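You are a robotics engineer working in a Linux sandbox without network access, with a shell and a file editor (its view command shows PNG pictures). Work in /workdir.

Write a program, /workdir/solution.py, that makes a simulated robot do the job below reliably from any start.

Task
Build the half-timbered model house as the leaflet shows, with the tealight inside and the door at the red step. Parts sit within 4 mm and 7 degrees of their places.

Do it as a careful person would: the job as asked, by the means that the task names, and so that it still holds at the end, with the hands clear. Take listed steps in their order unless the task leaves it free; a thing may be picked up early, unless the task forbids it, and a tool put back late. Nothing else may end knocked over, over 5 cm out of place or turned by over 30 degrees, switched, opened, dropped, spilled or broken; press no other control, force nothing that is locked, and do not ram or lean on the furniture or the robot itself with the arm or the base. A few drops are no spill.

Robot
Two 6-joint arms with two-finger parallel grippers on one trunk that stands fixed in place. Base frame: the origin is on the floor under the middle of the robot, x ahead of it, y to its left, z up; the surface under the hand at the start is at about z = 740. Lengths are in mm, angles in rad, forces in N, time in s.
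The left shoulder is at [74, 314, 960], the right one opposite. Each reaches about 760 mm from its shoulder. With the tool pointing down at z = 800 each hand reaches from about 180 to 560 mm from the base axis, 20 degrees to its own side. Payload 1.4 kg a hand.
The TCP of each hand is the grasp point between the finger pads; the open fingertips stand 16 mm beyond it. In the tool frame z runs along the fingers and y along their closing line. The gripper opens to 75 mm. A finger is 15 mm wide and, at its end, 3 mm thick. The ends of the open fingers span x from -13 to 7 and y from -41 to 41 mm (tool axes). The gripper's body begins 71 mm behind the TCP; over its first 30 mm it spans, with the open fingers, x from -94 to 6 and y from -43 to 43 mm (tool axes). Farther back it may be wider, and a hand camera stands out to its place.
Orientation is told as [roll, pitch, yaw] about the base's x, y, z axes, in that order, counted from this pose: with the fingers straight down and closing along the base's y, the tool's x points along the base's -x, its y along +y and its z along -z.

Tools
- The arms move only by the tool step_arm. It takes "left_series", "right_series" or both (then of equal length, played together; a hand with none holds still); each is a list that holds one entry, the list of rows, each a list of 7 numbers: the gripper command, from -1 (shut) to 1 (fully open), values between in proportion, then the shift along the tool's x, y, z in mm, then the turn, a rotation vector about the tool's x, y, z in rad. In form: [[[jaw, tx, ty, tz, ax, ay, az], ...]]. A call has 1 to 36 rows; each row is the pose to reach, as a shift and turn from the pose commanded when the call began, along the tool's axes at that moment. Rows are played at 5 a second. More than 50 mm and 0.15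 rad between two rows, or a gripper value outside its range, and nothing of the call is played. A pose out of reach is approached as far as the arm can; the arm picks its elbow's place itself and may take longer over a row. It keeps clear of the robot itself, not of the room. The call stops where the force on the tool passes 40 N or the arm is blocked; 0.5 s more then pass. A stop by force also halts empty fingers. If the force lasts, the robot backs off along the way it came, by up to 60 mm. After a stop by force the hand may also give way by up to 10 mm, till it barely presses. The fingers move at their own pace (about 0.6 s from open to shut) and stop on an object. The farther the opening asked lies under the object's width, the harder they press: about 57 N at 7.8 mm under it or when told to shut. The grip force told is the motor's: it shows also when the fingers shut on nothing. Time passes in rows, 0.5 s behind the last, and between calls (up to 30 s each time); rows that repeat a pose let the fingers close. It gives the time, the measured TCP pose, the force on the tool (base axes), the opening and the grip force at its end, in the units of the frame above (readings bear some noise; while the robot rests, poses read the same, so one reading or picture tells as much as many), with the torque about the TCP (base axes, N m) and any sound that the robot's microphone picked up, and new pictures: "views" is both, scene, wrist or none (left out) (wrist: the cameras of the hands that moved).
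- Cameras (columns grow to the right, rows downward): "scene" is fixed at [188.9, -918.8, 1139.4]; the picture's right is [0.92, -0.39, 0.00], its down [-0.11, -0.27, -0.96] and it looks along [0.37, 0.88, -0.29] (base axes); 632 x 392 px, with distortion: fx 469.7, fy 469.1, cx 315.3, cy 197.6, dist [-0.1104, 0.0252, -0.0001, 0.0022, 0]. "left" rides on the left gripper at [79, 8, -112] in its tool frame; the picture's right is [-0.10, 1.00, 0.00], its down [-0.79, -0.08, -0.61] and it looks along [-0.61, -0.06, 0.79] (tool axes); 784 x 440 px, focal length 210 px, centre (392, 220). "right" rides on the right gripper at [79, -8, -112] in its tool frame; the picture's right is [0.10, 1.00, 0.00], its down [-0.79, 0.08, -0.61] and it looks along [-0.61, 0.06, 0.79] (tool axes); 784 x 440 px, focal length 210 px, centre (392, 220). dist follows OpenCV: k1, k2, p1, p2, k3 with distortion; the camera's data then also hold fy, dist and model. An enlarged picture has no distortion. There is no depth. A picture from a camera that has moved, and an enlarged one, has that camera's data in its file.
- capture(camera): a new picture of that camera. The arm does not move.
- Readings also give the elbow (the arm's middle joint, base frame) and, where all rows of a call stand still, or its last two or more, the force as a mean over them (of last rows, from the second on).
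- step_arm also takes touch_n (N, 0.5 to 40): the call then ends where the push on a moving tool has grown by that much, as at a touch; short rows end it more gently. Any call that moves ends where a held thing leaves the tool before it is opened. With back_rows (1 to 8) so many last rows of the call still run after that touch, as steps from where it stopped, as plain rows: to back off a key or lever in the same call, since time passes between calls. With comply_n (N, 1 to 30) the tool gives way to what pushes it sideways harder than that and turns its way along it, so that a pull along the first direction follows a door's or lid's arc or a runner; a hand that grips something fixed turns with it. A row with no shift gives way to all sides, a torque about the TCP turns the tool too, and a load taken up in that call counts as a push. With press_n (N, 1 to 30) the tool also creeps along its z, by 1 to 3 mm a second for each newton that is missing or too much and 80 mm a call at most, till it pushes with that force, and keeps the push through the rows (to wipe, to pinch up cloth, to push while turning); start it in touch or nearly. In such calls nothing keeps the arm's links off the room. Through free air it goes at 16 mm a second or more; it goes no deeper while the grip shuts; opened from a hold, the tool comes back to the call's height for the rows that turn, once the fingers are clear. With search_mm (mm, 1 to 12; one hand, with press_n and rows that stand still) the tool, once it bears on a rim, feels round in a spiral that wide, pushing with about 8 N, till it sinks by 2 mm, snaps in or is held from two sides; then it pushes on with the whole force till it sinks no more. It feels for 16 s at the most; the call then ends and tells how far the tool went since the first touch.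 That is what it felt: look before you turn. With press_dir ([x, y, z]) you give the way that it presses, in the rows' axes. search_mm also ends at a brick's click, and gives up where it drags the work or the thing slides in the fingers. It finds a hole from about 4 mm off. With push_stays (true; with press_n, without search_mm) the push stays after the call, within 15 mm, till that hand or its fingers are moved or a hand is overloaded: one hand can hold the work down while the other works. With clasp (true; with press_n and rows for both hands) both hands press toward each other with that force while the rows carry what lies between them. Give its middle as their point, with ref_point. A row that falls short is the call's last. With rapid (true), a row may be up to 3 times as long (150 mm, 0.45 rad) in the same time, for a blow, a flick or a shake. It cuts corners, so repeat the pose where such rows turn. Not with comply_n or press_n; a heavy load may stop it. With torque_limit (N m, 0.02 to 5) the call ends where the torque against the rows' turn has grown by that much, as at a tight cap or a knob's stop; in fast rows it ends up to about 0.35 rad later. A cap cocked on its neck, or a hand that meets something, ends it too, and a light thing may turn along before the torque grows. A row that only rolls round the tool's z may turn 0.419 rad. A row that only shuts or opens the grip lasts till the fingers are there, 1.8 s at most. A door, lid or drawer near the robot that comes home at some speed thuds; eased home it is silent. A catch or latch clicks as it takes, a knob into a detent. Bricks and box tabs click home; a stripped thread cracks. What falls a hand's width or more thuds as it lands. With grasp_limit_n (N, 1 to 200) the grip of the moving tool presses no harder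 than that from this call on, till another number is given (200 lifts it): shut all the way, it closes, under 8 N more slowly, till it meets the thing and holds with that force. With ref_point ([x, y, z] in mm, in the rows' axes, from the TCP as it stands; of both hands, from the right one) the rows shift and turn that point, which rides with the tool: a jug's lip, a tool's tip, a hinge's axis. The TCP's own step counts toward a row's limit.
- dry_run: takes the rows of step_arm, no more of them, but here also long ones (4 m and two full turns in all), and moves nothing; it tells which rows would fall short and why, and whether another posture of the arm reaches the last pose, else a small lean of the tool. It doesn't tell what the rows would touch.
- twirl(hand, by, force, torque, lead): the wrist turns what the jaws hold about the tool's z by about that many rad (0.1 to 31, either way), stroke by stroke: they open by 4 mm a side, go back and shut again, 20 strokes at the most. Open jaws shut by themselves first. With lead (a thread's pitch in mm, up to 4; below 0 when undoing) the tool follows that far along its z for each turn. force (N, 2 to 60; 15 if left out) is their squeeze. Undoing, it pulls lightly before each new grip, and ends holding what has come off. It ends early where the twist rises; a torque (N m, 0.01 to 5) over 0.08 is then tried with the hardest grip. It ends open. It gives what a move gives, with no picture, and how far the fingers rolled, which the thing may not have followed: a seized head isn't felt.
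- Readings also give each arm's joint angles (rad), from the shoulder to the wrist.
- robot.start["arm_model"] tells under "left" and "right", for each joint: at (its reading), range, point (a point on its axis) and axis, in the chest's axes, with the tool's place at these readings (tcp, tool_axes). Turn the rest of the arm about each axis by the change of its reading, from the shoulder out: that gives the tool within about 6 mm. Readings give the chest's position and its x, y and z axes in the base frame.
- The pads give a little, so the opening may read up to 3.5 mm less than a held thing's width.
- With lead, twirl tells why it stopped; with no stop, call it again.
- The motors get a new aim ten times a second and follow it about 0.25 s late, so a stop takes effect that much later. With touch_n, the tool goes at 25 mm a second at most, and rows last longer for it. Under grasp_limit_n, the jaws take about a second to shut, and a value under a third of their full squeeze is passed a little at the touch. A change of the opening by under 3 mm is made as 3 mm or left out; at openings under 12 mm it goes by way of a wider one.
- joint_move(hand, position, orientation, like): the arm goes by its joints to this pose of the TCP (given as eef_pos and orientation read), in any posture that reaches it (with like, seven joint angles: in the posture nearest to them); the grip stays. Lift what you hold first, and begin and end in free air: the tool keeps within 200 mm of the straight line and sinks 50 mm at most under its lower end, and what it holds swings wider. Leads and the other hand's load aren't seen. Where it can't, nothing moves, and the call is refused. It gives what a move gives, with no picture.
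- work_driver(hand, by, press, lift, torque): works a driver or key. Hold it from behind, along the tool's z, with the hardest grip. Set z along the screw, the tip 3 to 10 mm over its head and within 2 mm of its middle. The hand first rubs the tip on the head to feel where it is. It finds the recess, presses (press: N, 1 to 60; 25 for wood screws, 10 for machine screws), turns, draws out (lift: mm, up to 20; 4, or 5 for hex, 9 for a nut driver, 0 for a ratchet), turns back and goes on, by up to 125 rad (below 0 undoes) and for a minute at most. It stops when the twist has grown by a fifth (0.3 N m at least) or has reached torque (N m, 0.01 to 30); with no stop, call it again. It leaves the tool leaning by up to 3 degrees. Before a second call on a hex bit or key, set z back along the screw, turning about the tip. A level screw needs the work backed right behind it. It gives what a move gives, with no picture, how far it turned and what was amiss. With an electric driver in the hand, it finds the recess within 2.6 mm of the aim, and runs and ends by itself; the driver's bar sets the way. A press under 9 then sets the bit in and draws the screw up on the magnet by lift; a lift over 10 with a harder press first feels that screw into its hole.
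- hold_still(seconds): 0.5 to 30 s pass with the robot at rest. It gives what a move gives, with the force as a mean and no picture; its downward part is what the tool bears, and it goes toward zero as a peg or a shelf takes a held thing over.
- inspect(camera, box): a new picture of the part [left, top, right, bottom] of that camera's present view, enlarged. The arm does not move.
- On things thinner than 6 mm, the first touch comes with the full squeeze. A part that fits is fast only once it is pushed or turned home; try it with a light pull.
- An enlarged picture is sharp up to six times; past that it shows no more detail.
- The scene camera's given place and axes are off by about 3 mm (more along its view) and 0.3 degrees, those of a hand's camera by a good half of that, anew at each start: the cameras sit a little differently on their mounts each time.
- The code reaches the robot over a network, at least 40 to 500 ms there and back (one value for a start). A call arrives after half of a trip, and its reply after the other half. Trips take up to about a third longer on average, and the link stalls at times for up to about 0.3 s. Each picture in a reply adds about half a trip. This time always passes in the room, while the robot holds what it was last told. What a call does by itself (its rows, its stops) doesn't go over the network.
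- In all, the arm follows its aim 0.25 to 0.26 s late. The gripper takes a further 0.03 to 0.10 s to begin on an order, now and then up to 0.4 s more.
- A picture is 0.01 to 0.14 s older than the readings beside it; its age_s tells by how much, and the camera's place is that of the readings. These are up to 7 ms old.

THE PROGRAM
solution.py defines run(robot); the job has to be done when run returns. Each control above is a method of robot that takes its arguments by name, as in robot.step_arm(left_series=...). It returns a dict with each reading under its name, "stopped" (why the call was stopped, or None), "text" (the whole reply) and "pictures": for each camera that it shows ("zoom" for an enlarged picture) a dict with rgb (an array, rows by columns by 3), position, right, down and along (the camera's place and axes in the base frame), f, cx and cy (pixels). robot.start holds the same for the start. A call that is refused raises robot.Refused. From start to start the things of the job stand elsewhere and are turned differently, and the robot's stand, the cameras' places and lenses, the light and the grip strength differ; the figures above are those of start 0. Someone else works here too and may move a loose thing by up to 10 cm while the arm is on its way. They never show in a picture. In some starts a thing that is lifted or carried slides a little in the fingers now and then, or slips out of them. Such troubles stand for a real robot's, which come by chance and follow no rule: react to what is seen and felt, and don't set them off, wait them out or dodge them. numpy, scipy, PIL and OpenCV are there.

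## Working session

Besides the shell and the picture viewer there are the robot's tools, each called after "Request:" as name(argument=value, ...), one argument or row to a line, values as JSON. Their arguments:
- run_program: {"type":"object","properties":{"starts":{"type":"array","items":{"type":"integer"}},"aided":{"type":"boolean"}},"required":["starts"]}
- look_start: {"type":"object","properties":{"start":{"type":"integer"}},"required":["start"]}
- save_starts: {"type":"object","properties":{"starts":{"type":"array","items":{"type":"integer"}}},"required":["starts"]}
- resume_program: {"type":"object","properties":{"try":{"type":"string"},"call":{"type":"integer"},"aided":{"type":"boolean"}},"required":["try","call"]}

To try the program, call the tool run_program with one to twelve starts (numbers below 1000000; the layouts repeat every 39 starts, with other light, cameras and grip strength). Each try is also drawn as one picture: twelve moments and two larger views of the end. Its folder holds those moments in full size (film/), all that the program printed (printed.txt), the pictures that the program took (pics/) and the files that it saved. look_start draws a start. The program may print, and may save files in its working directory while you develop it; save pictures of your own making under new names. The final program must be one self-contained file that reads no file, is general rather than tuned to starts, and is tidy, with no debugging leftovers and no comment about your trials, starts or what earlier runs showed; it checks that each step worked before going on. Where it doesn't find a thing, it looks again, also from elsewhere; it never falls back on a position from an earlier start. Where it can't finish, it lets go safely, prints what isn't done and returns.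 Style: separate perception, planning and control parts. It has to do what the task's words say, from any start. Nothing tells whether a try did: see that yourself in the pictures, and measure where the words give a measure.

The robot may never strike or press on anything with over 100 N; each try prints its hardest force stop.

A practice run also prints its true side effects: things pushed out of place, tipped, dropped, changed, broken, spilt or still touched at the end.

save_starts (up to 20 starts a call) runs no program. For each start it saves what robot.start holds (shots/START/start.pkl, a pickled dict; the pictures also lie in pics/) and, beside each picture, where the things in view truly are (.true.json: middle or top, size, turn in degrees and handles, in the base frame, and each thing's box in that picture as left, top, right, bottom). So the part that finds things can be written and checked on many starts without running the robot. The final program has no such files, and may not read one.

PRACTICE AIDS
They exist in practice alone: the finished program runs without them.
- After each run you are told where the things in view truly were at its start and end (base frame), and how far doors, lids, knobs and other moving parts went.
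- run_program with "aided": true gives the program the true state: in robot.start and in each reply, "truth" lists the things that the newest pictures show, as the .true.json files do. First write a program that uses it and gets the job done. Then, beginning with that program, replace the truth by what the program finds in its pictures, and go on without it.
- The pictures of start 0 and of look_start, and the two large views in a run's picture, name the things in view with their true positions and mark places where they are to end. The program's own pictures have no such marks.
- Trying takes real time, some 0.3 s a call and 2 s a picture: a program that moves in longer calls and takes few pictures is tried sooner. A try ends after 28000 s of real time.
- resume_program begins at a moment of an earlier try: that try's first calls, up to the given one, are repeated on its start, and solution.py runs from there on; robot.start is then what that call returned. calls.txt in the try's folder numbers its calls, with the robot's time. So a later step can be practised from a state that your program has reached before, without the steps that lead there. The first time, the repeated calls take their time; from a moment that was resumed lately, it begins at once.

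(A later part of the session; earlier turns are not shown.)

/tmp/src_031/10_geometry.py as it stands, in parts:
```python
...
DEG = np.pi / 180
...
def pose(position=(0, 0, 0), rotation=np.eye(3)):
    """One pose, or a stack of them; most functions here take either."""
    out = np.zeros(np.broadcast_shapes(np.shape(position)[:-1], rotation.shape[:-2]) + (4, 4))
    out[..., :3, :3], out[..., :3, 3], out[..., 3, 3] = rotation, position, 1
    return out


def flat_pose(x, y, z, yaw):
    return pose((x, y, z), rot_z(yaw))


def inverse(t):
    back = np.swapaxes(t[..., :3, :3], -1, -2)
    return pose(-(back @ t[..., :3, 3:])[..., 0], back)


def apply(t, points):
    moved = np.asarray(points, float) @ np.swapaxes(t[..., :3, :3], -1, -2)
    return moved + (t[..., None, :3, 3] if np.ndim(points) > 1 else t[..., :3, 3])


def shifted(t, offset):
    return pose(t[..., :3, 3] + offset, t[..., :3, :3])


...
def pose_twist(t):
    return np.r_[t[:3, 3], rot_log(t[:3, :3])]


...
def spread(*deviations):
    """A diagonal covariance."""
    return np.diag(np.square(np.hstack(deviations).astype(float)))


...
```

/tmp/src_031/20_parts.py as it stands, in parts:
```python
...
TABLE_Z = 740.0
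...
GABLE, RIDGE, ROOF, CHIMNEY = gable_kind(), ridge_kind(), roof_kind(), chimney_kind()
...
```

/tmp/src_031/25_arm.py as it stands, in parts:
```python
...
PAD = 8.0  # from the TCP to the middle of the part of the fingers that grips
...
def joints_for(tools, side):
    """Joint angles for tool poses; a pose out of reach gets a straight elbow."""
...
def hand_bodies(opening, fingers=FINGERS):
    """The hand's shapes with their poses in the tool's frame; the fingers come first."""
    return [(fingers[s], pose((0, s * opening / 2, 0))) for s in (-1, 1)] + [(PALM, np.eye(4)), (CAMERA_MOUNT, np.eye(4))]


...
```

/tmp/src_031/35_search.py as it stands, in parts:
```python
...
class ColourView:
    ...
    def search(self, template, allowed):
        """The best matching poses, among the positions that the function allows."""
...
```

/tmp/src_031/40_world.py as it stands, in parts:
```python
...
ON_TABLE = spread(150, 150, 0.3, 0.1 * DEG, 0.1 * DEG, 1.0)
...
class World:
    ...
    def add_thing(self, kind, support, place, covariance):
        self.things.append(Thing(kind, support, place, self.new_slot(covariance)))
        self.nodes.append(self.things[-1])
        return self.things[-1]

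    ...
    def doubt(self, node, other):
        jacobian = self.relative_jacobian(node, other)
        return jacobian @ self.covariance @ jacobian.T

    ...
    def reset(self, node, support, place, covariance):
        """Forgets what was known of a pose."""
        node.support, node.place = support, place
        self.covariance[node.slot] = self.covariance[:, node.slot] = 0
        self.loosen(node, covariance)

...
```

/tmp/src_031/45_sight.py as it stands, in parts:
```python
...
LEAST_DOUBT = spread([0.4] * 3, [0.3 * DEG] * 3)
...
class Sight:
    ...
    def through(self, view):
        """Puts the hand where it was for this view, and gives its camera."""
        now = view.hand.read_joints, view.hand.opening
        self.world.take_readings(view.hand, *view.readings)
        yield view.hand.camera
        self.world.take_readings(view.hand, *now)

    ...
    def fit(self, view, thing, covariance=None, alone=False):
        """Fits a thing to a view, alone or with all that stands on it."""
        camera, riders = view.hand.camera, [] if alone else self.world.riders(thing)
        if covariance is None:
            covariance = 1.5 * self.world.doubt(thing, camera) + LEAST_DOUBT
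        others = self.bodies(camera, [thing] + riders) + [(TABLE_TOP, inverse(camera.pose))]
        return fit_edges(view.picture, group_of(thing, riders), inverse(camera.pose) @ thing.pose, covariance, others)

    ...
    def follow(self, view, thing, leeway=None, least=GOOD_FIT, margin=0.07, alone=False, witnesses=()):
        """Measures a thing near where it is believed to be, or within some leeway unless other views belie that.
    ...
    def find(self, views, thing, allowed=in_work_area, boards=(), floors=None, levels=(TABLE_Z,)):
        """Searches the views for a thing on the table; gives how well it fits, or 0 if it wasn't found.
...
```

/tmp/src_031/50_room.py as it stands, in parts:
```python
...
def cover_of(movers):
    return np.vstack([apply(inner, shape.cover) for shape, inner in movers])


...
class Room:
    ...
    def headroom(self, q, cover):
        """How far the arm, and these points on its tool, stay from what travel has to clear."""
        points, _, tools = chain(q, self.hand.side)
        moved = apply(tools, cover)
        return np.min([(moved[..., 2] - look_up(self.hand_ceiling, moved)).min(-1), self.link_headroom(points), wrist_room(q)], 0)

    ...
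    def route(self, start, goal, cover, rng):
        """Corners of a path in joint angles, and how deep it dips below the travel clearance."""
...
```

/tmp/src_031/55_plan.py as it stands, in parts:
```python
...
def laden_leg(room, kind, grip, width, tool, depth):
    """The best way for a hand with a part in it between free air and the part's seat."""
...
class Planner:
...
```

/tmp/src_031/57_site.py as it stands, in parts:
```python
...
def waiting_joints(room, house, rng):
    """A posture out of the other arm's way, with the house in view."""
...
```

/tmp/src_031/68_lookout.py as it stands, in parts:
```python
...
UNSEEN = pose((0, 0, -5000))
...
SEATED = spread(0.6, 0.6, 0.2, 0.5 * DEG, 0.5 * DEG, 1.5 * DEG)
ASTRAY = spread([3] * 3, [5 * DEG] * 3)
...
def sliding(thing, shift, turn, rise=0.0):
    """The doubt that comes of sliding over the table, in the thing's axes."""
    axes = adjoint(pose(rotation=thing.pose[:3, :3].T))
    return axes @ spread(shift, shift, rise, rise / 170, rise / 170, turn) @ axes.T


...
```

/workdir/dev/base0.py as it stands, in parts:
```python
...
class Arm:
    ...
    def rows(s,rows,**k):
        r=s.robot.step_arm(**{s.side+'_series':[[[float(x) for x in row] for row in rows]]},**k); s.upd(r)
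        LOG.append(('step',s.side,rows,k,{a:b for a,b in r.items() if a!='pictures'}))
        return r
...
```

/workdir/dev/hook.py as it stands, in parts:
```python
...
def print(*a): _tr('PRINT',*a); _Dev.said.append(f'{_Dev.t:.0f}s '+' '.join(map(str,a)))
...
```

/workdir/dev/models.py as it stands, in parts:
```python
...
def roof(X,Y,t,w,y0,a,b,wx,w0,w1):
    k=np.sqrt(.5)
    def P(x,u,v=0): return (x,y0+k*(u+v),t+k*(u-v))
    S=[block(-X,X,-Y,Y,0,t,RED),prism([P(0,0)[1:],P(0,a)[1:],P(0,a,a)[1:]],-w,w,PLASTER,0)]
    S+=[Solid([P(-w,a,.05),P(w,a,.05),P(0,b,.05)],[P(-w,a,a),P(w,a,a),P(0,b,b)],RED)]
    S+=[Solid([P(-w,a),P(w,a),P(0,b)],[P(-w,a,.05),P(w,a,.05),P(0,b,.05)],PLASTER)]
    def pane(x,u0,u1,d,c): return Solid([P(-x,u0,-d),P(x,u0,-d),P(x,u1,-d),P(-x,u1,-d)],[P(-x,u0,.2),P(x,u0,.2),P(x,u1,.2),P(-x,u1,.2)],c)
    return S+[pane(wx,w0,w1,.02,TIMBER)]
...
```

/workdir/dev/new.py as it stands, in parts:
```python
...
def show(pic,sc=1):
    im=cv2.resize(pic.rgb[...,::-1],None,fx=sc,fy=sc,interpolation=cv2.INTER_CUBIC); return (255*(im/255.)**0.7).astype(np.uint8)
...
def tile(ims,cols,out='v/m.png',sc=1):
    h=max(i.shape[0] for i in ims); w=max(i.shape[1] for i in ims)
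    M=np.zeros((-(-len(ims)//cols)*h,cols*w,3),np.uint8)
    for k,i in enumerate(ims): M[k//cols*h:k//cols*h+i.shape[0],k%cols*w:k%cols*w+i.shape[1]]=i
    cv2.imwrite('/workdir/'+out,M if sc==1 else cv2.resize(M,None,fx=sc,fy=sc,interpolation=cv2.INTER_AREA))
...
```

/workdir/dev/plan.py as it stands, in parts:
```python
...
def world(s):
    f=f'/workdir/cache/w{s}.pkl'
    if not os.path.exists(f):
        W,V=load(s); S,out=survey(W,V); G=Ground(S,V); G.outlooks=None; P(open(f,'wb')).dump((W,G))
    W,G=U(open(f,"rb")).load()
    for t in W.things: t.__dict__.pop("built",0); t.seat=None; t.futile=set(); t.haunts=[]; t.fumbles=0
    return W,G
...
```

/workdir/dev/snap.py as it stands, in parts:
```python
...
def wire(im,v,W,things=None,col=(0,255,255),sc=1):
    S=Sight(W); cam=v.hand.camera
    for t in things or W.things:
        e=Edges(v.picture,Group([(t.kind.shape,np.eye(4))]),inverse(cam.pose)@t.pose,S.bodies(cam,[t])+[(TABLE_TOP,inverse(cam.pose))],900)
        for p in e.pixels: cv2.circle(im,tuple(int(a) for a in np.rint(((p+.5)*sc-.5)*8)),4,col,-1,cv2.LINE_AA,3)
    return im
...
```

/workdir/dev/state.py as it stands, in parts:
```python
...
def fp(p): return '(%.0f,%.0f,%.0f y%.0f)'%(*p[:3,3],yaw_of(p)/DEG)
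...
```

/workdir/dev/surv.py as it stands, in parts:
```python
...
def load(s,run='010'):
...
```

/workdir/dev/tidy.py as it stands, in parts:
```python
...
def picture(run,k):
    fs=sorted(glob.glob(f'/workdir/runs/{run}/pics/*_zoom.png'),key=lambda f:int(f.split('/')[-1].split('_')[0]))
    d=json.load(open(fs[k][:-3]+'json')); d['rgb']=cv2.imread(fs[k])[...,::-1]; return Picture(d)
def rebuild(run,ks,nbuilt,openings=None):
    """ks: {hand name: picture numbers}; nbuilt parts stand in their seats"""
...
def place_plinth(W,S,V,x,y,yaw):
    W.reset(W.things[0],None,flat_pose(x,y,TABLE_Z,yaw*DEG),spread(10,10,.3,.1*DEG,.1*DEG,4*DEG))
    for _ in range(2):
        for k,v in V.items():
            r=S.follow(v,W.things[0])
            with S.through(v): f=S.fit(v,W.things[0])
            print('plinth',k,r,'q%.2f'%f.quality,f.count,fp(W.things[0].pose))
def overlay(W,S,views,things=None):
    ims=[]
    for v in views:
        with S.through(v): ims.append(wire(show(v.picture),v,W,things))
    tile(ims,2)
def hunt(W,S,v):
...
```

View /workdir/v/m.png

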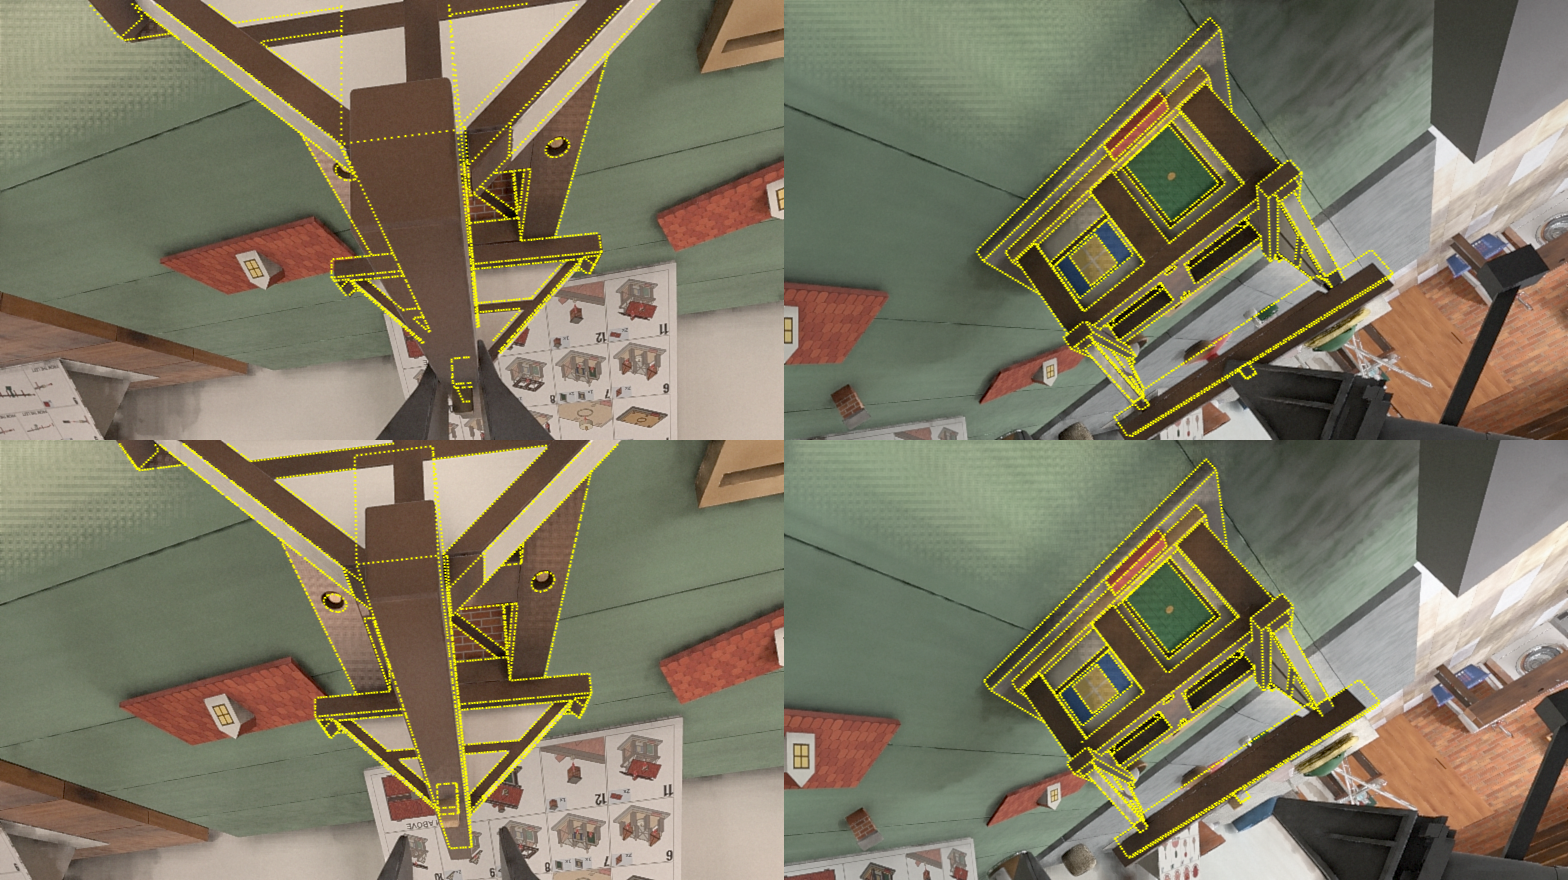

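```bash
cd /workdir && cat > /tmp/t2.py <<'E'
exec(open('/workdir/dev/tidy.py').read())
W,V=U(open('/tmp/w235.pkl','rb')).load(); S=Sight(W); t=W.things[-1]; seat=t.place
def tw(T): t=pose_twist(T); return str(np.round(np.r_[t[:3],t[3:]/DEG],1))
for k in (212,213):
    v=V[k]; S.follow(v,W.things[0],alone=False)
    with S.through(v) as cam:
        for name,cov in (('narrow',None),('astray',W.doubt(t,cam)+ASTRAY+LEAST_DOUBT),('long',W.doubt(t,cam)+spread(8,1,2,2*DEG,3*DEG,1*DEG)+LEAST_DOUBT)):
            f=S.fit(v,t,cov); print(k,name,'q%.2f'%f.quality,f.count,tw(inverse(t.pose)@cam.pose@f.place))
        for dx in range(-15,16,3):
            t.place=seat@pose((dx,0,0)); f=S.fit(v,t,W.doubt(t,cam)+spread(1,1,2,1*DEG,2*DEG,1*DEG)); t.place=seat
            e=f.edges; ends=np.abs(e.rows[:,3])<.5
            print('  ',dx,'q%.2f'%f.quality,f.count,tw(inverse(t.pose)@cam.pose@f.place),'ends %d %.2f'%(ends.sum(),e.found[ends]@e.trust[ends]/e.trust[ends].sum()))
E
python3 /tmp/t2.py
```

```text
212 narrow q0.41 523 [-0.3 -0.2  1.3  0.2 -0.1 -0. ]
212 astray q0.51 343 [ 1.1 -1.8  3.1 -4.7 -2.5  0.2]
212 long q0.53 482 [12.3 -0.1  2.3  0.2 -1.3  0.1]
   -15 q0.42 509 [-15.6  -0.1   1.8   0.   -0.6   0.2] ends 95 0.20
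   -12 q0.45 433 [-12.   -1.5   1.1  -3.3  -0.1  -0.1] ends 101 0.19
   -9 q0.45 435 [-10.2  -1.6   0.6  -3.5  -0.1   0. ] ends 105 0.22
   -6 q0.42 314 [-6.4 -1.4  1.3 -3.1 -0.2 -0.1] ends 109 0.09
   -3 q0.48 320 [-3.8 -2.   1.5 -4.9 -0.9  0. ] ends 113 0.19
   0 q0.51 344 [ 1.2 -1.5  3.  -4.  -2.6  0.3] ends 138 0.31
   3 q0.57 509 [ 7.8  0.1  3.4  0.2 -1.8  0.2] ends 153 0.57
   6 q0.63 500 [ 8.3  0.   3.3  0.1 -1.5  0.2] ends 153 0.74
   9 q0.63 500 [ 8.3  0.   3.3  0.1 -1.5  0.2] ends 153 0.73
   12 q0.53 482 [12.4 -0.1  2.2  0.2 -1.3  0.1] ends 151 0.50
   15 q0.55 486 [11.8 -0.   2.4  0.4 -1.4  0.2] ends 151 0.52
213 narrow q0.60 325 [-0.7  3.2  1.6 -4.3 -2.1 -0.3]
213 astray q0.65 317 [ 8.2  2.7  3.8  5.2 -2.2 -0.1]
213 long q0.66 320 [ 8.1  2.   3.6  2.7 -2.   0. ]
   -15 q0.55 334 [-12.5   4.1   1.2  -5.7  -1.9   0.6] ends 39 0.13
   -12 q0.57 333 [-11.9   4.6   1.2  -5.8  -2.    0.7] ends 37 0.13
   -9 q0.59 323 [-8.7  4.8  1.2 -5.9 -2.1 -0.5] ends 35 0.07
   -6 q0.62 320 [-4.7  5.1  1.3 -6.  -2.1 -0.1] ends 34 0.09
   -3 q0.62 321 [-3.6  5.1  1.3 -6.1 -2.3 -1.4] ends 36 0.08
   0 q0.66 316 [-0.3  5.9  1.3 -6.2 -2.3 -1.5] ends 35 0.11
   3 q0.65 319 [ 0.7  5.1  1.5 -6.4 -2.2 -0.3] ends 38 0.09
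   6 q0.76 311 [ 8.1  1.4  2.2 -6.4 -2.2 -0.4] ends 35 0.86
   9 q0.76 311 [ 8.2  1.3  2.2 -6.5 -2.2 -0.2] ends 35 0.87
   12 q0.76 309 [ 8.3  1.3  2.2 -6.5 -2.2 -0.1] ends 31 0.86
   15 q0.68 307 [16.2  3.   2.2 -6.2 -2.3 -1.9] ends 36 0.20
```

```bash
cd /workdir && cat > /tmp/t3.py <<'E'
exec(open('/workdir/dev/tidy.py').read())
W,S,V,goals=rebuild('031_start235',{'left':[204,205,206,208,210]},0,{204:38,205:38,206:13,208:13,210:13})
def tw(T): t=pose_twist(T); return str(np.round(np.r_[t[:3],t[3:]/DEG],1))
t=W.add_thing(RIDGE,None,UNSEEN,ON_TABLE); h=W.hands[0]
print(S.find([V[204]],t),fp(t.pose))
for k in (204,205):
    v=V[k]; S.follow(v,t,sliding(t,10,7*DEG))
    with S.through(v) as cam:
        f=S.fit(v,t); print(k,'q%.2f'%f.quality,f.count,'pad in ridge',apply(inverse(t.pose)@h.pose,(0,0,PAD)).round(1),'z axis',(inverse(t.pose)@h.pose)[:3,2].round(2))
        place=inverse(h.pose)@t.pose; base=t.place
        for dx in range(-12,13,4):
            t.place=base@pose((dx,0,0)); f=S.fit(v,t,W.doubt(t,cam)+spread(1.5,1,1,1*DEG,1*DEG,1*DEG)); t.place=base
            print('  ',dx,'q%.2f'%f.quality,f.count,tw(inverse(t.pose)@cam.pose@f.place))
with S.through(V[205]): im1=wire(show(V[205].picture),V[205],W,[t])
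W.reset(t,h,shifted(place,[0,0,-6]),spread([2]*3,[2*DEG]*3)); ims=[im1]
for k in (206,208,210):
    v=V[k]
    with S.through(v) as cam:
        base=t.place; ims.append(wire(show(v.picture),v,W,[t]))
        for dx in range(-12,13,4):
            t.place=base@pose((dx,0,0)); f=S.fit(v,t,spread(2,1,2.5,2*DEG,3*DEG,1*DEG)); t.place=base
            print('  ',k,dx,'q%.2f'%f.quality,f.count,tw(inverse(t.pose)@cam.pose@f.place))
tile(ims,2)
E
python3 /tmp/t3.py
```

```text
0.8669663818338245 (585,71,746 y89)
204 q0.87 415 pad in ridge [37.1 -0.5 57.2] z axis [-0.63 -0.03 -0.77]
   -12 q0.81 385 [-7.1  0.1 -2.  -0.1 -0.6  0. ]
   -8 q0.87 415 [-0.1 -0.  -0.  -0.   0.   0. ]
   -4 q0.87 415 [-0.1  0.  -0.  -0.   0.   0. ]
   0 q0.87 416 [-0. -0. -0. -0. -0.  0.]
   4 q0.87 415 [-0.  0.  0.  0. -0. -0.]
   8 q0.87 416 [ 0.   0.   0.1  0.  -0.  -0. ]
   12 q0.67 446 [7.5 0.  0.5 0.2 0.5 0. ]
205 q0.82 378 pad in ridge [ 8.6  1.  18.4] z axis [-0.64 -0.01 -0.77]
   -12 q0.74 342 [-9.   0.1 -0.5 -0.3 -0.5 -0. ]
   -8 q0.82 376 [-0.8 -0.   1.  -0.2  0.4  0. ]
   -4 q0.82 378 [-0.8 -0.   1.  -0.2  0.3 -0. ]
   0 q0.82 378 [-0.8 -0.   1.  -0.2  0.3  0. ]
   4 q0.81 379 [-0.8 -0.   1.  -0.2  0.3 -0. ]
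   8 q0.81 379 [-0.8 -0.   1.  -0.2  0.3 -0. ]
   12 q0.63 398 [11.4  0.1 -0.7 -0.1 -0.9 -0.1]
   206 -12 q0.56 233 [-10.5   2.6  -0.4   1.6  -1.3  -0.3]
   206 -8 q0.56 244 [-6.6  2.4  0.5  1.7 -0.9 -0.3]
   206 -4 q0.51 331 [ 2.5  0.6  2.3 -0.5  0.2  0.4]
   206 0 q0.48 333 [ 2.   0.5  2.2 -0.4  0.1  0.5]
   206 4 q0.59 290 [ 1.9  2.6  1.9  0.7 -0.  -0.6]
   206 8 q0.61 293 [ 2.4  2.7  2.1  0.5  0.2 -0.7]
   206 12 q0.47 303 [10.2  2.2  4.   2.   1.5 -0.1]
   208 -12 q0.58 234 [-11.6   2.3   0.    1.5  -0.7  -0.2]
   208 -8 q0.57 256 [-5.4  2.2  0.5  1.4 -0.5 -0.3]
   208 -4 q0.49 327 [ 2.1  0.6  2.  -0.6  0.1  0.2]
   208 0 q0.58 289 [ 2.   2.3  1.7  1.1 -0.1 -0.4]
   208 4 q0.59 285 [ 2.   2.1  1.6  1.4 -0.1 -0.3]
   208 8 q0.59 289 [ 2.1  2.2  1.7  1.2 -0.  -0.4]
   208 12 q0.46 221 [12.7  1.9  3.3  0.8  1.4 -0.3]
   210 -12 q0.62 229 [-10.5   2.2  -0.2   0.7  -1.5  -0.5]
   210 -8 q0.63 246 [-6.   1.9  0.5  0.7 -1.2 -0.4]
   210 -4 q0.64 284 [ 2.1  2.1  2.2  0.3 -0.4 -0.6]
   210 0 q0.64 282 [ 2.1  2.   2.   0.3 -0.6 -0.6]
   210 4 q0.64 282 [ 2.1  2.   2.2  0.3 -0.4 -0.6]
   210 8 q0.47 318 [ 2.2  0.3  2.2 -0.7 -0.5  0.3]
   210 12 q0.48 228 [10.9  1.4  2.7 -0.6 -0.1 -0.5]
```

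View /workdir/v/m.png

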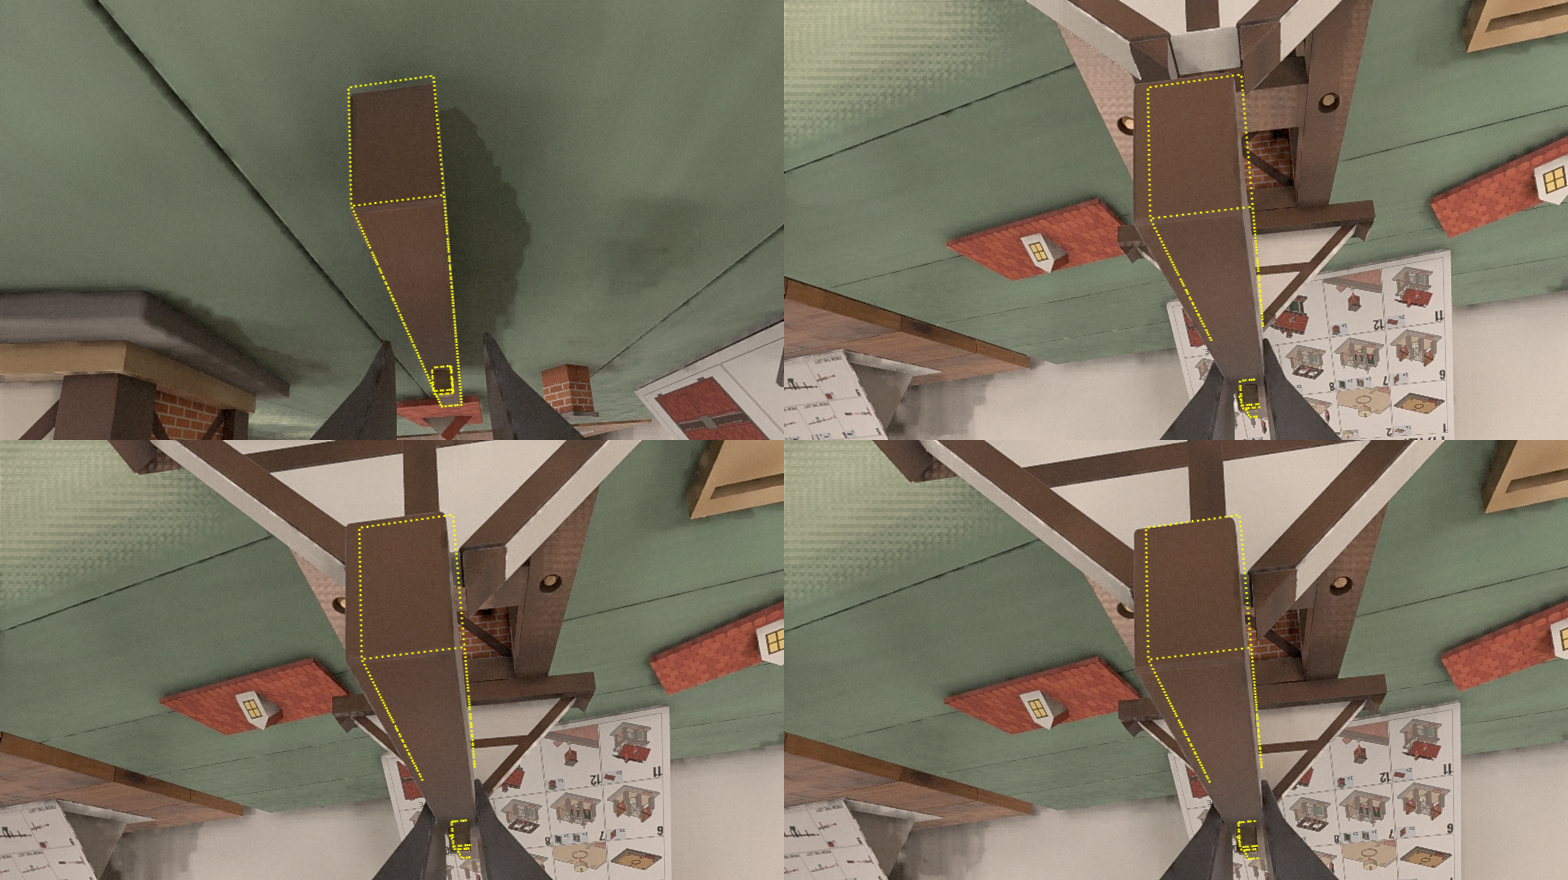

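```bash
cd /workdir && grep -n -B32 "DONE ridge" runs/029_start205/trace.txt | cut -c1-130 | head -24; cat > /tmp/t4.py <<'E'
import glob,re,numpy as np,collections
R=collections.defaultdict(list); D=collections.defaultdict(list)
for f in sorted(glob.glob('/workdir/runs/02[1579]_*/trace.txt')):
    L=open(f).read().split('\n'); rest=False
    for i,l in enumerate(L):
        if 'SET ' in l: rest='REST' in l
        m=re.search(r'DONE (.*) \[(.*)\]\[(.*)\]',l)
        if not m or rest: continue
        k=m[1]; j=i
        while 'glide' not in L[j]: j-=1
        fs=[(float(x[1]),int(x[2]),'wide' in y) for y in L[j:i] if (x:=re.search(r'fit '+k+r' q([\d.]+) n(\d+)',y))]
        R[k].append(fs[:2]); D[k].append([float(x) for x in (m[2]+' '+m[3]).split()])
for k,v in R.items():
    v=np.array([x for x in v if len(x)==2]); d=np.array(D[k]); d[:,5]=(d[:,5]+15)%30-15
    bad=(v[:,:,1]>=90)&(v[:,:,0]<.5)
    print(f'{k:14s} {len(v):4d} holder q{np.median(v[:,0,0]):.2f} n{np.median(v[:,0,1]):.0f} bad {bad[:,0].mean():.2f} | watcher q{np.median(v[:,1,0]):.2f} n{np.median(v[:,1,1]):.0f} few {(v[:,1,1]<90).mean():.2f} bad {bad[:,1].mean():.2f} | max',np.abs(d).max(0).round(1))
E
python3 /tmp/t4.py; grep -h "PRINT.*stands [0-9]" runs/02[1579]_*/trace.txt | cut -c14- | sort | uniq -c
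```

```text
2034-1533.0 c776     fit ridge beam q0.76 n418 [-2.1 -9.7 -2.7][-1.6 1.2 -3.4] wide 
2035-1533.0 c776     fit ridge beam q0.71 n437 [-0.3 0.6 0.6][0.3 -0.3 0.5]  
2036-1533.0 c776     fit door panel q0.00 n0 [0.0 0.0 -0.0][0.0 0.0 0.0]  
2037-1533.0 c776     fit door panel q0.97 n235 [-0.2 -0.5 0.0][0.1 -0.1 0.1]  
2038-1533.0 c776     fit window panel q0.00 n0 [-0.0 -0.0 -0.0][0.0 0.0 0.0]  
2039-1533.0 c776     fit window panel q0.90 n187 [-1.1 0.9 0.3][0.7 -0.3 0.2]  
2040-1533.0 c776     fit plaster panel q0.00 n0 [0.0 0.0 -0.0][0.0 0.0 0.0]  
2041-1533.0 c776     fit plaster panel q0.51 n65 [-0.1 0.1 0.1][0.0 -0.1 -0.0]  
2042-1533.0 c776     fit plaster panel q0.00 n0 [0.0 -0.0 -0.0][0.0 0.0 0.0]  
2043-1533.0 c776     fit plaster panel q0.52 n44 [-1.0 0.4 0.1][-0.1 -0.4 0.1]  
2044-1533.0 c776     fit brick panel q0.00 n0 [-0.0 0.0 -0.0][0.0 0.0 0.0]  
2045-1533.0 c776     fit brick panel q0.00 n0 [0.0 -0.0 0.0][0.0 0.0 0.0]  
2046-1533.0 c776     fit brick panel q0.81 n37 [-0.5 -0.1 -0.2][0.1 -0.3 -0.0]  
2047-1533.0 c776     fit brick panel q0.00 n0 [0.0 -0.0 0.0][0.0 0.0 0.0]  
2048-1533.0 c776     fit corner post q0.00 n0 [0.0 0.0 -0.0][0.0 0.0 0.0]  
2049-1533.0 c776     fit corner post q0.61 n24 [0.0 -0.1 0.0][0.2 0.0 0.0]  
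2050-1533.0 c776     fit corner post q0.66 n29 [-0.0 0.0 -0.0][-0.0 0.0 0.1]  
2051-1533.0 c776     fit corner post q0.64 n85 [0.1 0.2 -0.0][-0.1 0.1 0.1]  
2052-1533.0 c776     fit corner post q0.00 n0 [0.0 0.0 -0.0][0.0 0.0 0.0]  
2053-1533.0 c776     fit corner post q0.86 n89 [-0.4 0.6 -0.4][-0.1 0.1 0.0]  
2054-1533.0 c776     fit corner post q0.59 n32 [0.2 -1.0 0.1][-0.1 0.0 0.2]  
2055-1533.0 c776     fit corner post q0.67 n17 [-0.7 0.3 0.0][-0.1 -0.2 -0.1]  
2056-1533.0 c776     fit wall post q0.00 n0 [0.0 0.0 -0.0][0.0 0.0 0.0]  
2057-1533.0 c776     fit wall post q0.69 n95 [0.9 -0.1 0.1][-0.1 0.2 -0.3]  
tealight         48 holder q0.81 n174 bad 0.00 | watcher q0.81 n162 few 0.02 bad 0.00 | max [0.7 0.8 0.1 0.4 0.3 0. ]
corner post     192 holder q0.86 n234 bad 0.00 | watcher q0.85 n262 few 0.00 bad 0.00 | max [0.8 0.7 0.4 0.3 0.3 1.4]
wall post        96 holder q0.81 n219 bad 0.00 | watcher q0.81 n274 few 0.00 bad 0.00 | max [0.6 0.6 0.3 0.5 0.3 1.5]
plaster panel    96 holder q0.87 n166 bad 0.00 | watcher q0.90 n192 few 0.01 bad 0.00 | max [1.3 1.6 0.2 1.  0.4 2.5]
brick panel      93 holder q0.71 n187 bad 0.00 | watcher q0.75 n229 few 0.08 bad 0.00 | max [1.5 2.2 2.2 1.1 0.7 3.1]
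window panel     46 holder q0.78 n155 bad 0.00 | watcher q0.88 n176 few 0.00 bad 0.00 | max [1.1 1.1 0.4 0.4 0.6 2.4]
door panel       46 holder q0.85 n151 bad 0.00 | watcher q0.89 n172 few 0.02 bad 0.00 | max [1.2 1.2 0.2 0.7 0.8 1. ]
timber frame     46 holder q0.75 n721 bad 0.00 | watcher q0.75 n712 few 0.00 bad 0.00 | max [0.4 0.6 0.2 0.5 0.3 0.4]
gable            89 holder q0.79 n824 bad 0.00 | watcher q0.82 n744 few 0.00 bad 0.00 | max [1.7 1.8 0.4 0.7 1.  1.5]
ridge beam       44 holder q0.76 n310 bad 0.00 | watcher q0.74 n328 few 0.00 bad 0.02 | max [1.7 1.8 0.6 3.  0.6 0.9]
roof half        81 holder q0.84 n626 bad 0.00 | watcher q0.84 n415 few 0.00 bad 0.00 | max [2.8 1.5 1.  0.8 0.6 0.7]
chimney          38 holder q0.88 n183 bad 0.00 | watcher q0.83 n162 few 0.00 bad 0.00 | max [2.3 2.5 0.4 0.7 0.8 1.5]
      1 RINT Setback: the brick panel stands 10.7 mm and 4 degrees off.
      1 RINT Setback: the brick panel stands 12.4 mm and 4 degrees off.
      1 RINT Setback: the brick panel stands 3.5 mm and 1 degrees off.
      1 RINT Setback: the brick panel stands 4.2 mm and 1 degrees off.
      1 RINT Setback: the corner post stands 12.8 mm and 14 degrees off.
      1 RINT Setback: the corner post stands 13.1 mm and 16 degrees off.
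      1 RINT Setback: the corner post stands 14.6 mm and 15 degrees off.
      1 RINT Setback: the corner post stands 15.4 mm and 17 degrees off.
      1 RINT Setback: the corner post stands 9.6 mm and 12 degrees off.
      1 RINT Setback: the gable stands 6.4 mm and 4 degrees off.
      1 RINT Setback: the roof half stands 3.8 mm and 1 degrees off.
      1 RINT Setback: the roof half stands 4.3 mm and 2 degrees off.
      1 RINT Setback: the wall post stands 0.9 mm and 8 degrees off.
```

```bash
cd /workdir && python3 dev/pics.py 031_start244 -l 250 400 | cut -c1-100 | awk '{printf "%s %s %s %s%s%s%s | ", $1,$3,$4,$5,$6,$7,$8; if (NR%3==0) print ""}'; echo; cat runs/031_start240/printed.txt | cut -c1-140 | uniq -c;  cat runs/031_start236/printed.txt | cut -c1-200 | uniq -c; ls runs/031_start244/film
```

```text
253    | 250 c809 1544.8 [181.160.914.]z2.4 | 251 c818 1563.3 [167.143.934.]z2.5 | 
252 c821 1567.0 [168.146.902.]z2.1 | 
      1 Setback: the gable has shifted in the fingers.
      2 Setback: the left arm stopped: stopped in row 5 (left hand): the held thing left the tool; the commanded pose is now the measured one.
      1 Setback: the roof half isn't where it was.
      1 Setback: the left arm has no clear way.
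      1 Setback: the right arm has no clear way.
      1 The house is built.
      1 Setback: the right arm can't reach that far.
      1 Setback: the left arm stopped: stopped in row 9 (left hand): the force on the tool passed its limit at 40 N (the readings are from after the stop); the commanded pose is now the measured one.
      1 The house is built.
00_0s.png
01_60s.png
02_103s.png
03_173s.png
04_249s.png
05_381s.png
06_531s.png
07_766s.png
08_897s.png
09_1109s.png
10_1298s.png
11_1573s.png
```

```bash
cd /workdir && python3 dev/pics.py 031_start244 -l 234 250 | cut -c1-100 | awk '{printf "%s %s %s %s%s%s%s | ", $1,$3,$4,$5,$6,$7,$8; if (NR%3==0) print ""}'; python3 dev/pics.py 031_start244 241-252
```

```text
253    | 234 c738 1402.2 [276.433.1030.] | 235 c740 1408.0 [352.-123.1029.] | 
236 c741 1409.7 [276.433.1030.] | 237 c748 1422.8 [345.-139.1057.] | 238 c749 1423.1 [276.433.1030.] | 
239 c753 1442.1 [656.244.898.]z1.8 | 240 c756 1445.7 [670.240.874.]z1.6 | 241 c763 1456.6 [572.274.886.]z1.7 | 
242 c767 1466.2 [626.254.922.]z1.8 | 243 c770 1469.8 [633.253.894.]z1.6 | 244 c778 1482.8 [548.219.914.]z1.7 | 
245 c781 1489.8 [579.278.851.]z1.7 | 246 c784 1493.3 [576.278.814.]z1.6 | 247 c791 1508.1 [535.329.828.]z1.7 | 
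248 c800 1528.2 [561.514.933.]z2.6 | 249 c803 1531.7 [560.518.906.]z2.2 | 250 c809 1544.8 [181.160.914.]z2.4 | 
```

View /workdir/v/m.png

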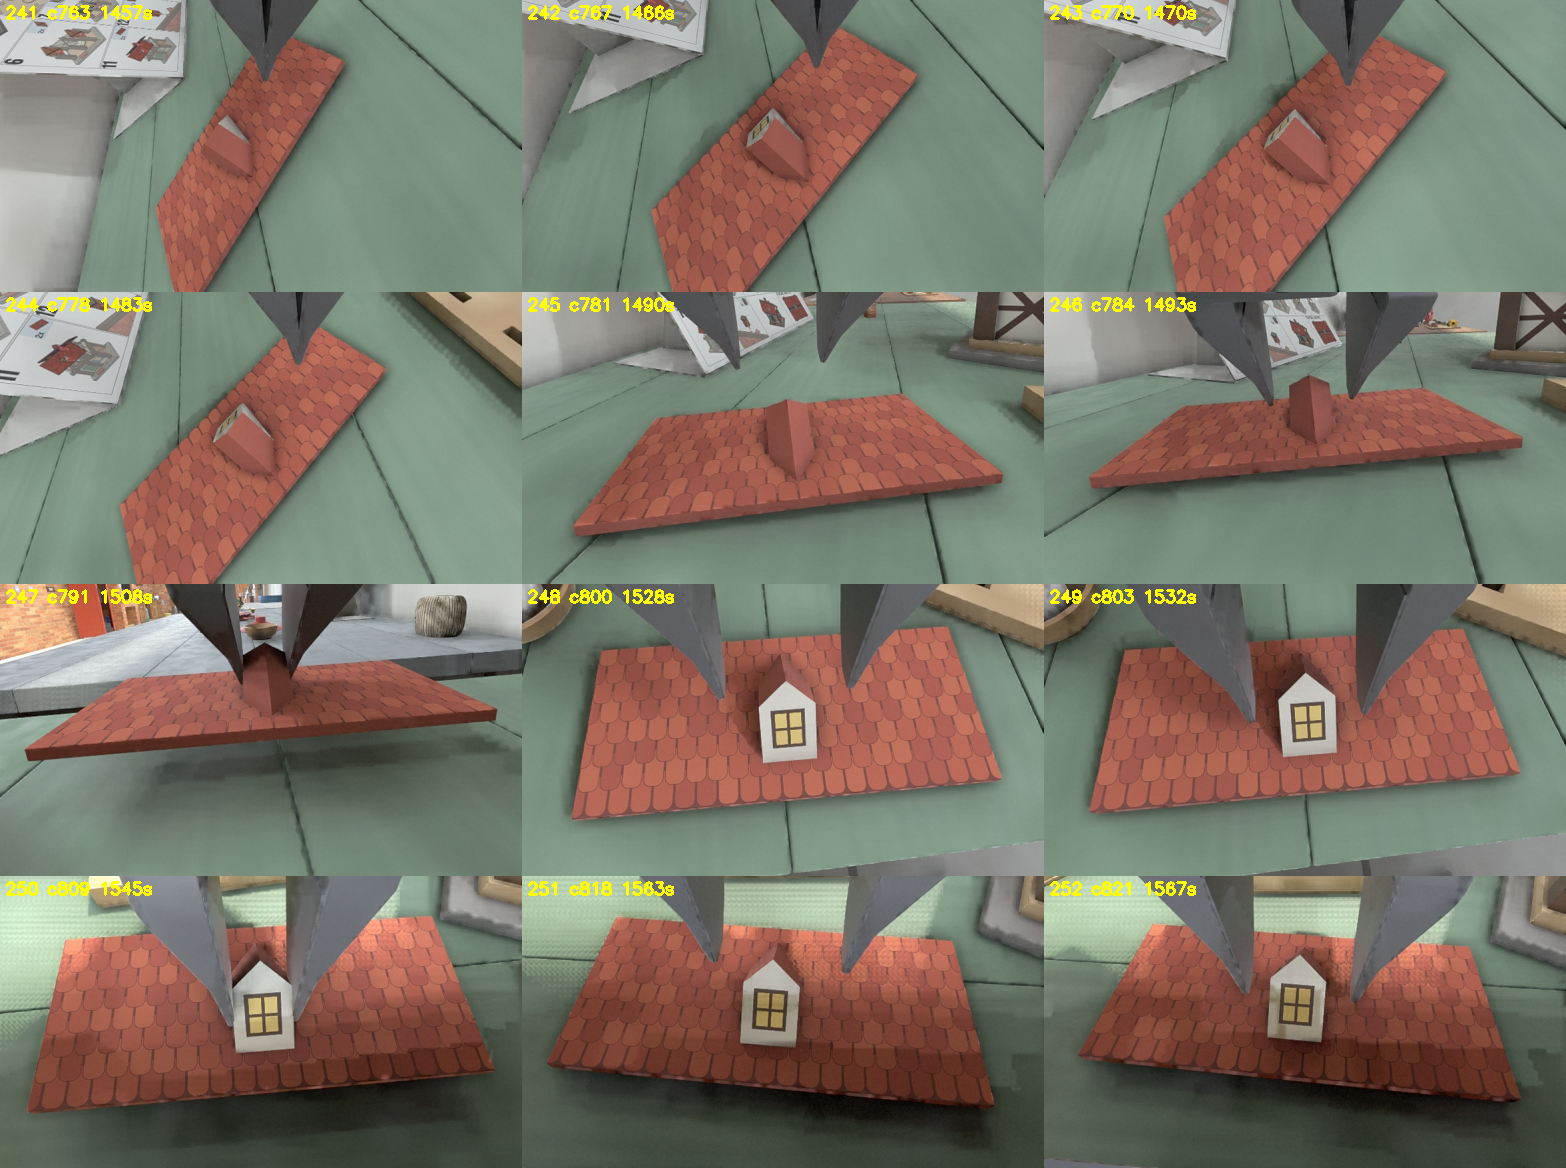

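View /workdir/runs/031_start244/film/11_1573s.png

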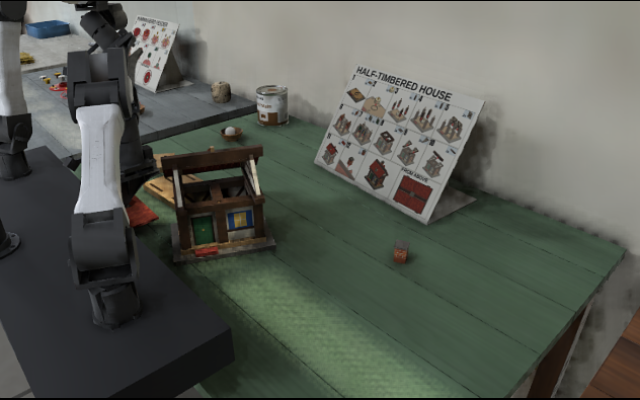

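```bash
cd /workdir && cat > /tmp/t5.py <<'E'
exec(open('/workdir/dev/tidy.py').read())
W,S,V,goals=rebuild('031_start244',{'left':[238],'right':[237,251,252]},17,{251:50,252:50})
L,R=W.hands
place_plinth(W,S,{238:V[238]},*hunt(W,S,V[238]))
for i in (17,18):
    k,g=goals[i]; t=W.add_thing(k,W.things[0],g.place,SEATED)
    f=max((S.follow(V[n],t) and 1 or 0) for n in (238,237)); print('roof',i,f)
    if not f: W.reset(t,None,UNSEEN,ON_TABLE); roof=t
W.reset(roof,None,flat_pose(240,155,745,-88*DEG),spread(12,12,.3,.1*DEG,.1*DEG,5*DEG))
print(S.follow(V[251],roof),S.follow(V[252],roof),fp(roof.pose),fp(R.pose),R.joints.round(2))
P(open('/tmp/w244.pkl','wb')).dump((W,roof))
overlay(W,S,[V[238],V[251]])
E
python3 /tmp/t5.py | tail -5
```

```text
plinth 238 False q0.14 143 (701,-115,740 y111)
plinth 238 False q0.14 143 (701,-115,740 y111)
roof 17 0
roof 18 0
True True (243,150,745 y-94) (244,149,776 y138) [1.1  1.11 0.95 1.08 1.57 1.18]
```

```bash
cd /workdir && cat > /tmp/t5.py <<'E'
exec(open('/workdir/dev/tidy.py').read())
W,S,V,goals=rebuild('031_start244',{'left':[60,61,70,71],'right':[251,252]},0,{251:50,252:50})
for k in (60,61,70,71): print(k,V[k].picture.told[:3,3].round())
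E
python3 /tmp/t5.py; python3 dev/pics.py 031_start244 -l 10 30 | cut -c1-100 | awk '{printf "%s %s %s %s%s%s%s | ", $1,$3,$4,$5,$6,$7,$8; if (NR%3==0) print ""}'; python3 dev/pics.py 031_start244 232 234 237 238
```

```text
60 [193. -43. 950.]
61 [ 209. -399. 1069.]
70 [352. -22. 931.]
71 [ 209. -399. 1069.]
253    | 10 c49 101.0 [314.-141.925.] | 11 c51 103.3 [315.-138.898.] | 
12 c62 121.0 [350.-142.927.] | 13 c67 137.1 [511.-110.917.] | 14 c70 140.7 [510.-110.896.] | 
15 c83 162.0 [440.-110.921.] | 16 c88 176.7 [431.-127.928.] | 17 c91 180.2 [430.-127.901.] | 
18 c103 198.9 [398.-29.933.]z1.7 | 19 c104 199.6 [258.437.1026.] | 20 c105 199.9 [398.-29.933.]z1.4 | 
21 c108 214.8 [378.18.922.]z1.7 | 22 c110 217.1 [375.15.898.]z1.5 | 23 c123 238.6 [391.-21.926.]z1.7 | 
24 c127 254.4 [447.-103.925.] | 25 c130 258.0 [446.-103.901.] | 26 c143 279.2 [391.-12.927.]z1.7 | 
27 c144 280.1 [258.439.1026.] | 28 c145 280.4 [391.-12.927.]z1.5 | 29 c148 290.7 [452.-51.920.]z1.7 | 
30 c151 294.3 [453.-51.898.]z1.6 | 
```

View /workdir/v/m.png

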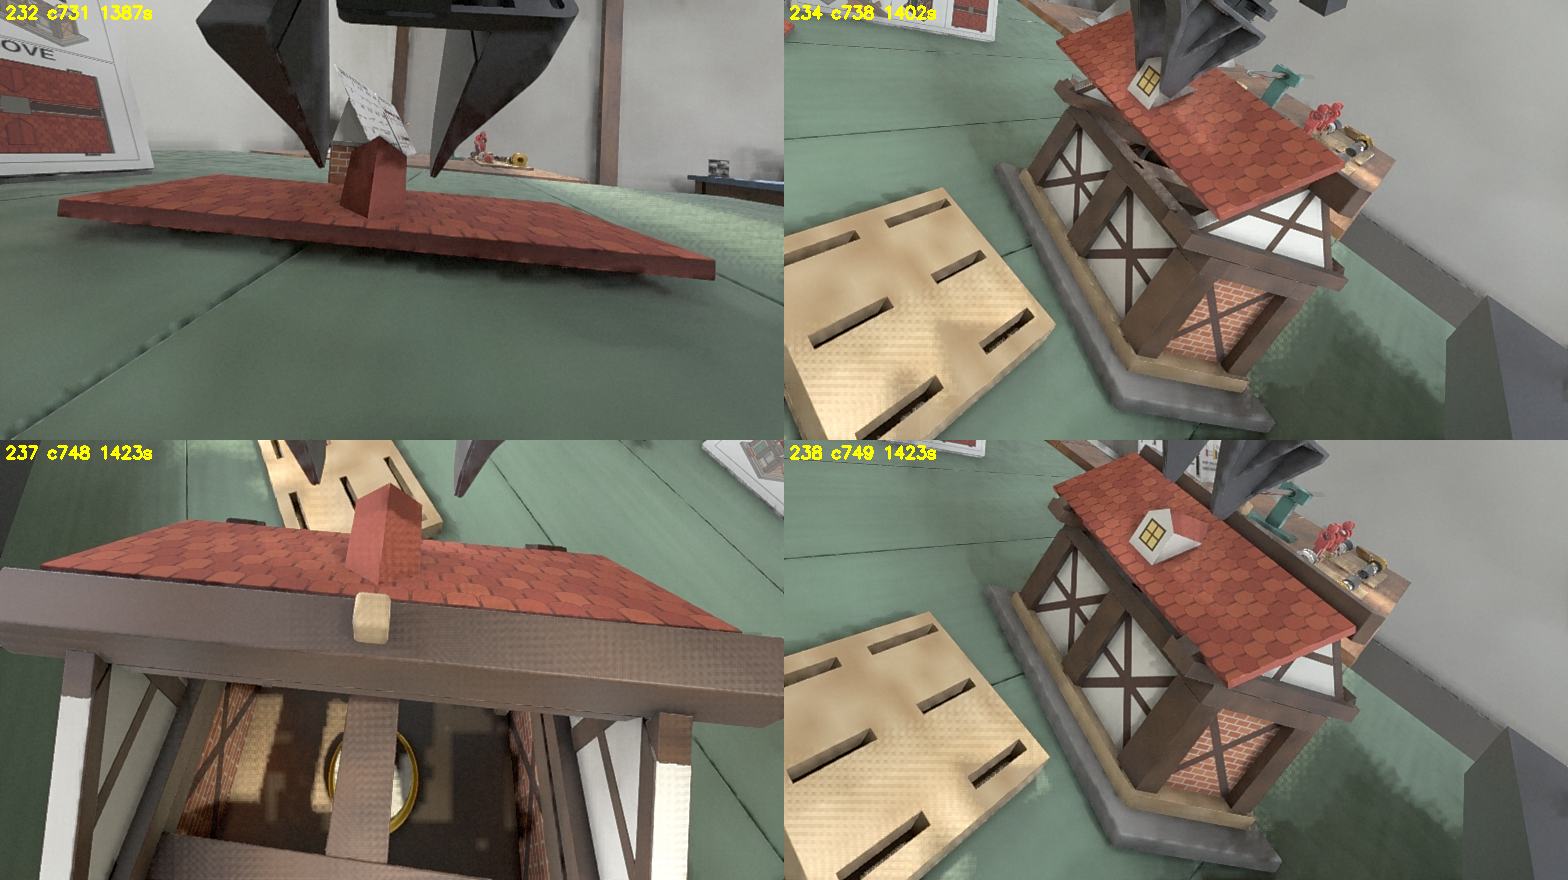

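```bash
cd /workdir && cat > /tmp/t5.py <<'E'
exec(open('/workdir/dev/tidy.py').read())
W,S,V,goals=rebuild('031_start244',{'left':[238],'right':[237,251,252]},list(range(17))+[18],{251:50,252:50})
L,R=W.hands; P0=W.things[0]; best=(0,)
for x in (335,365,395):
  for y in (-50,0):
    for yw in (-30,-15):
        W.reset(P0,None,flat_pose(x,y,740,yw*DEG),spread(12,12,.3,.1*DEG,.1*DEG,6*DEG))
        with S.through(V[238]): best=max(best,(S.fit(V[238],P0).quality,x,y,yw))
print(best); place_plinth(W,S,{238:V[238],237:V[237]},*best[1:])
roof=W.add_thing(ROOF,None,flat_pose(240,155,745,-92*DEG),spread(12,12,.3,.1*DEG,.1*DEG,5*DEG))
print(S.follow(V[251],roof),S.follow(V[252],roof),fp(roof.pose),fp(R.pose),R.joints.round(2))
P(open('/tmp/w244.pkl','wb')).dump((W,roof))
E
python3 /tmp/t5.py | tail -6
cat > /tmp/t6.py <<'E'
exec(open('/workdir/dev/tidy.py').read())
W,roof=U(open('/tmp/w244.pkl','rb')).load(); L,R=W.hands; _,G=world(244%39); G.heights[:]=TABLE_Z
PL=Planner(W); PL.ground=G; PL.waiting={L:L.joints,R:waiting_joints(PL.room(R,other_joints=[L.joints]),W.things[0].pose,np.random.default_rng(0))}
tool=R.pose@pose((0,0,6)); grip=inverse(roof.pose)@tool; rng=np.random.default_rng(1)
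room=PL.room(R,[roof]); cover=cover_of(hand_bodies(26)+[(ROOF.hull,inverse(grip))])
for dx in (-4,-2,0,2,4):
    t0=shifted(tool,[dx,0,0]); leg=laden_leg(room,ROOF,grip,26,t0,0.); print(dx,'lift',leg.cost,leg.corners)
    if not leg.corners: continue
    for e in ([0,0,0],[-3,0,-2],[-6,0,-3],[3,-3,-2]):
        q=joints_for(shifted(t0,leg.corners[-1]+e),1); c,dip=room.route(q,PL.waiting[R],cover,rng); print('   ',e,'head %.0f dip %.0f'%(room.headroom(q,cover),dip),len(c))
E
python3 /tmp/t6.py
```

```text
(0.8090883244260397, 365, -50, -15)
plinth 238 True q0.80 100 (372,-81,740 y-24)
plinth 237 True q0.65 301 (364,-87,740 y-25)
plinth 238 True q0.78 112 (364,-87,740 y-25)
plinth 237 True q0.66 302 (364,-87,740 y-25)
True True (240,153,745 y-92) (240,152,776 y157) [1.11 1.12 0.93 1.09 1.57 1.14]
-4 lift inf ()
-2 lift inf ()
0 lift inf ()
2 lift inf ()
4 lift inf ()
```

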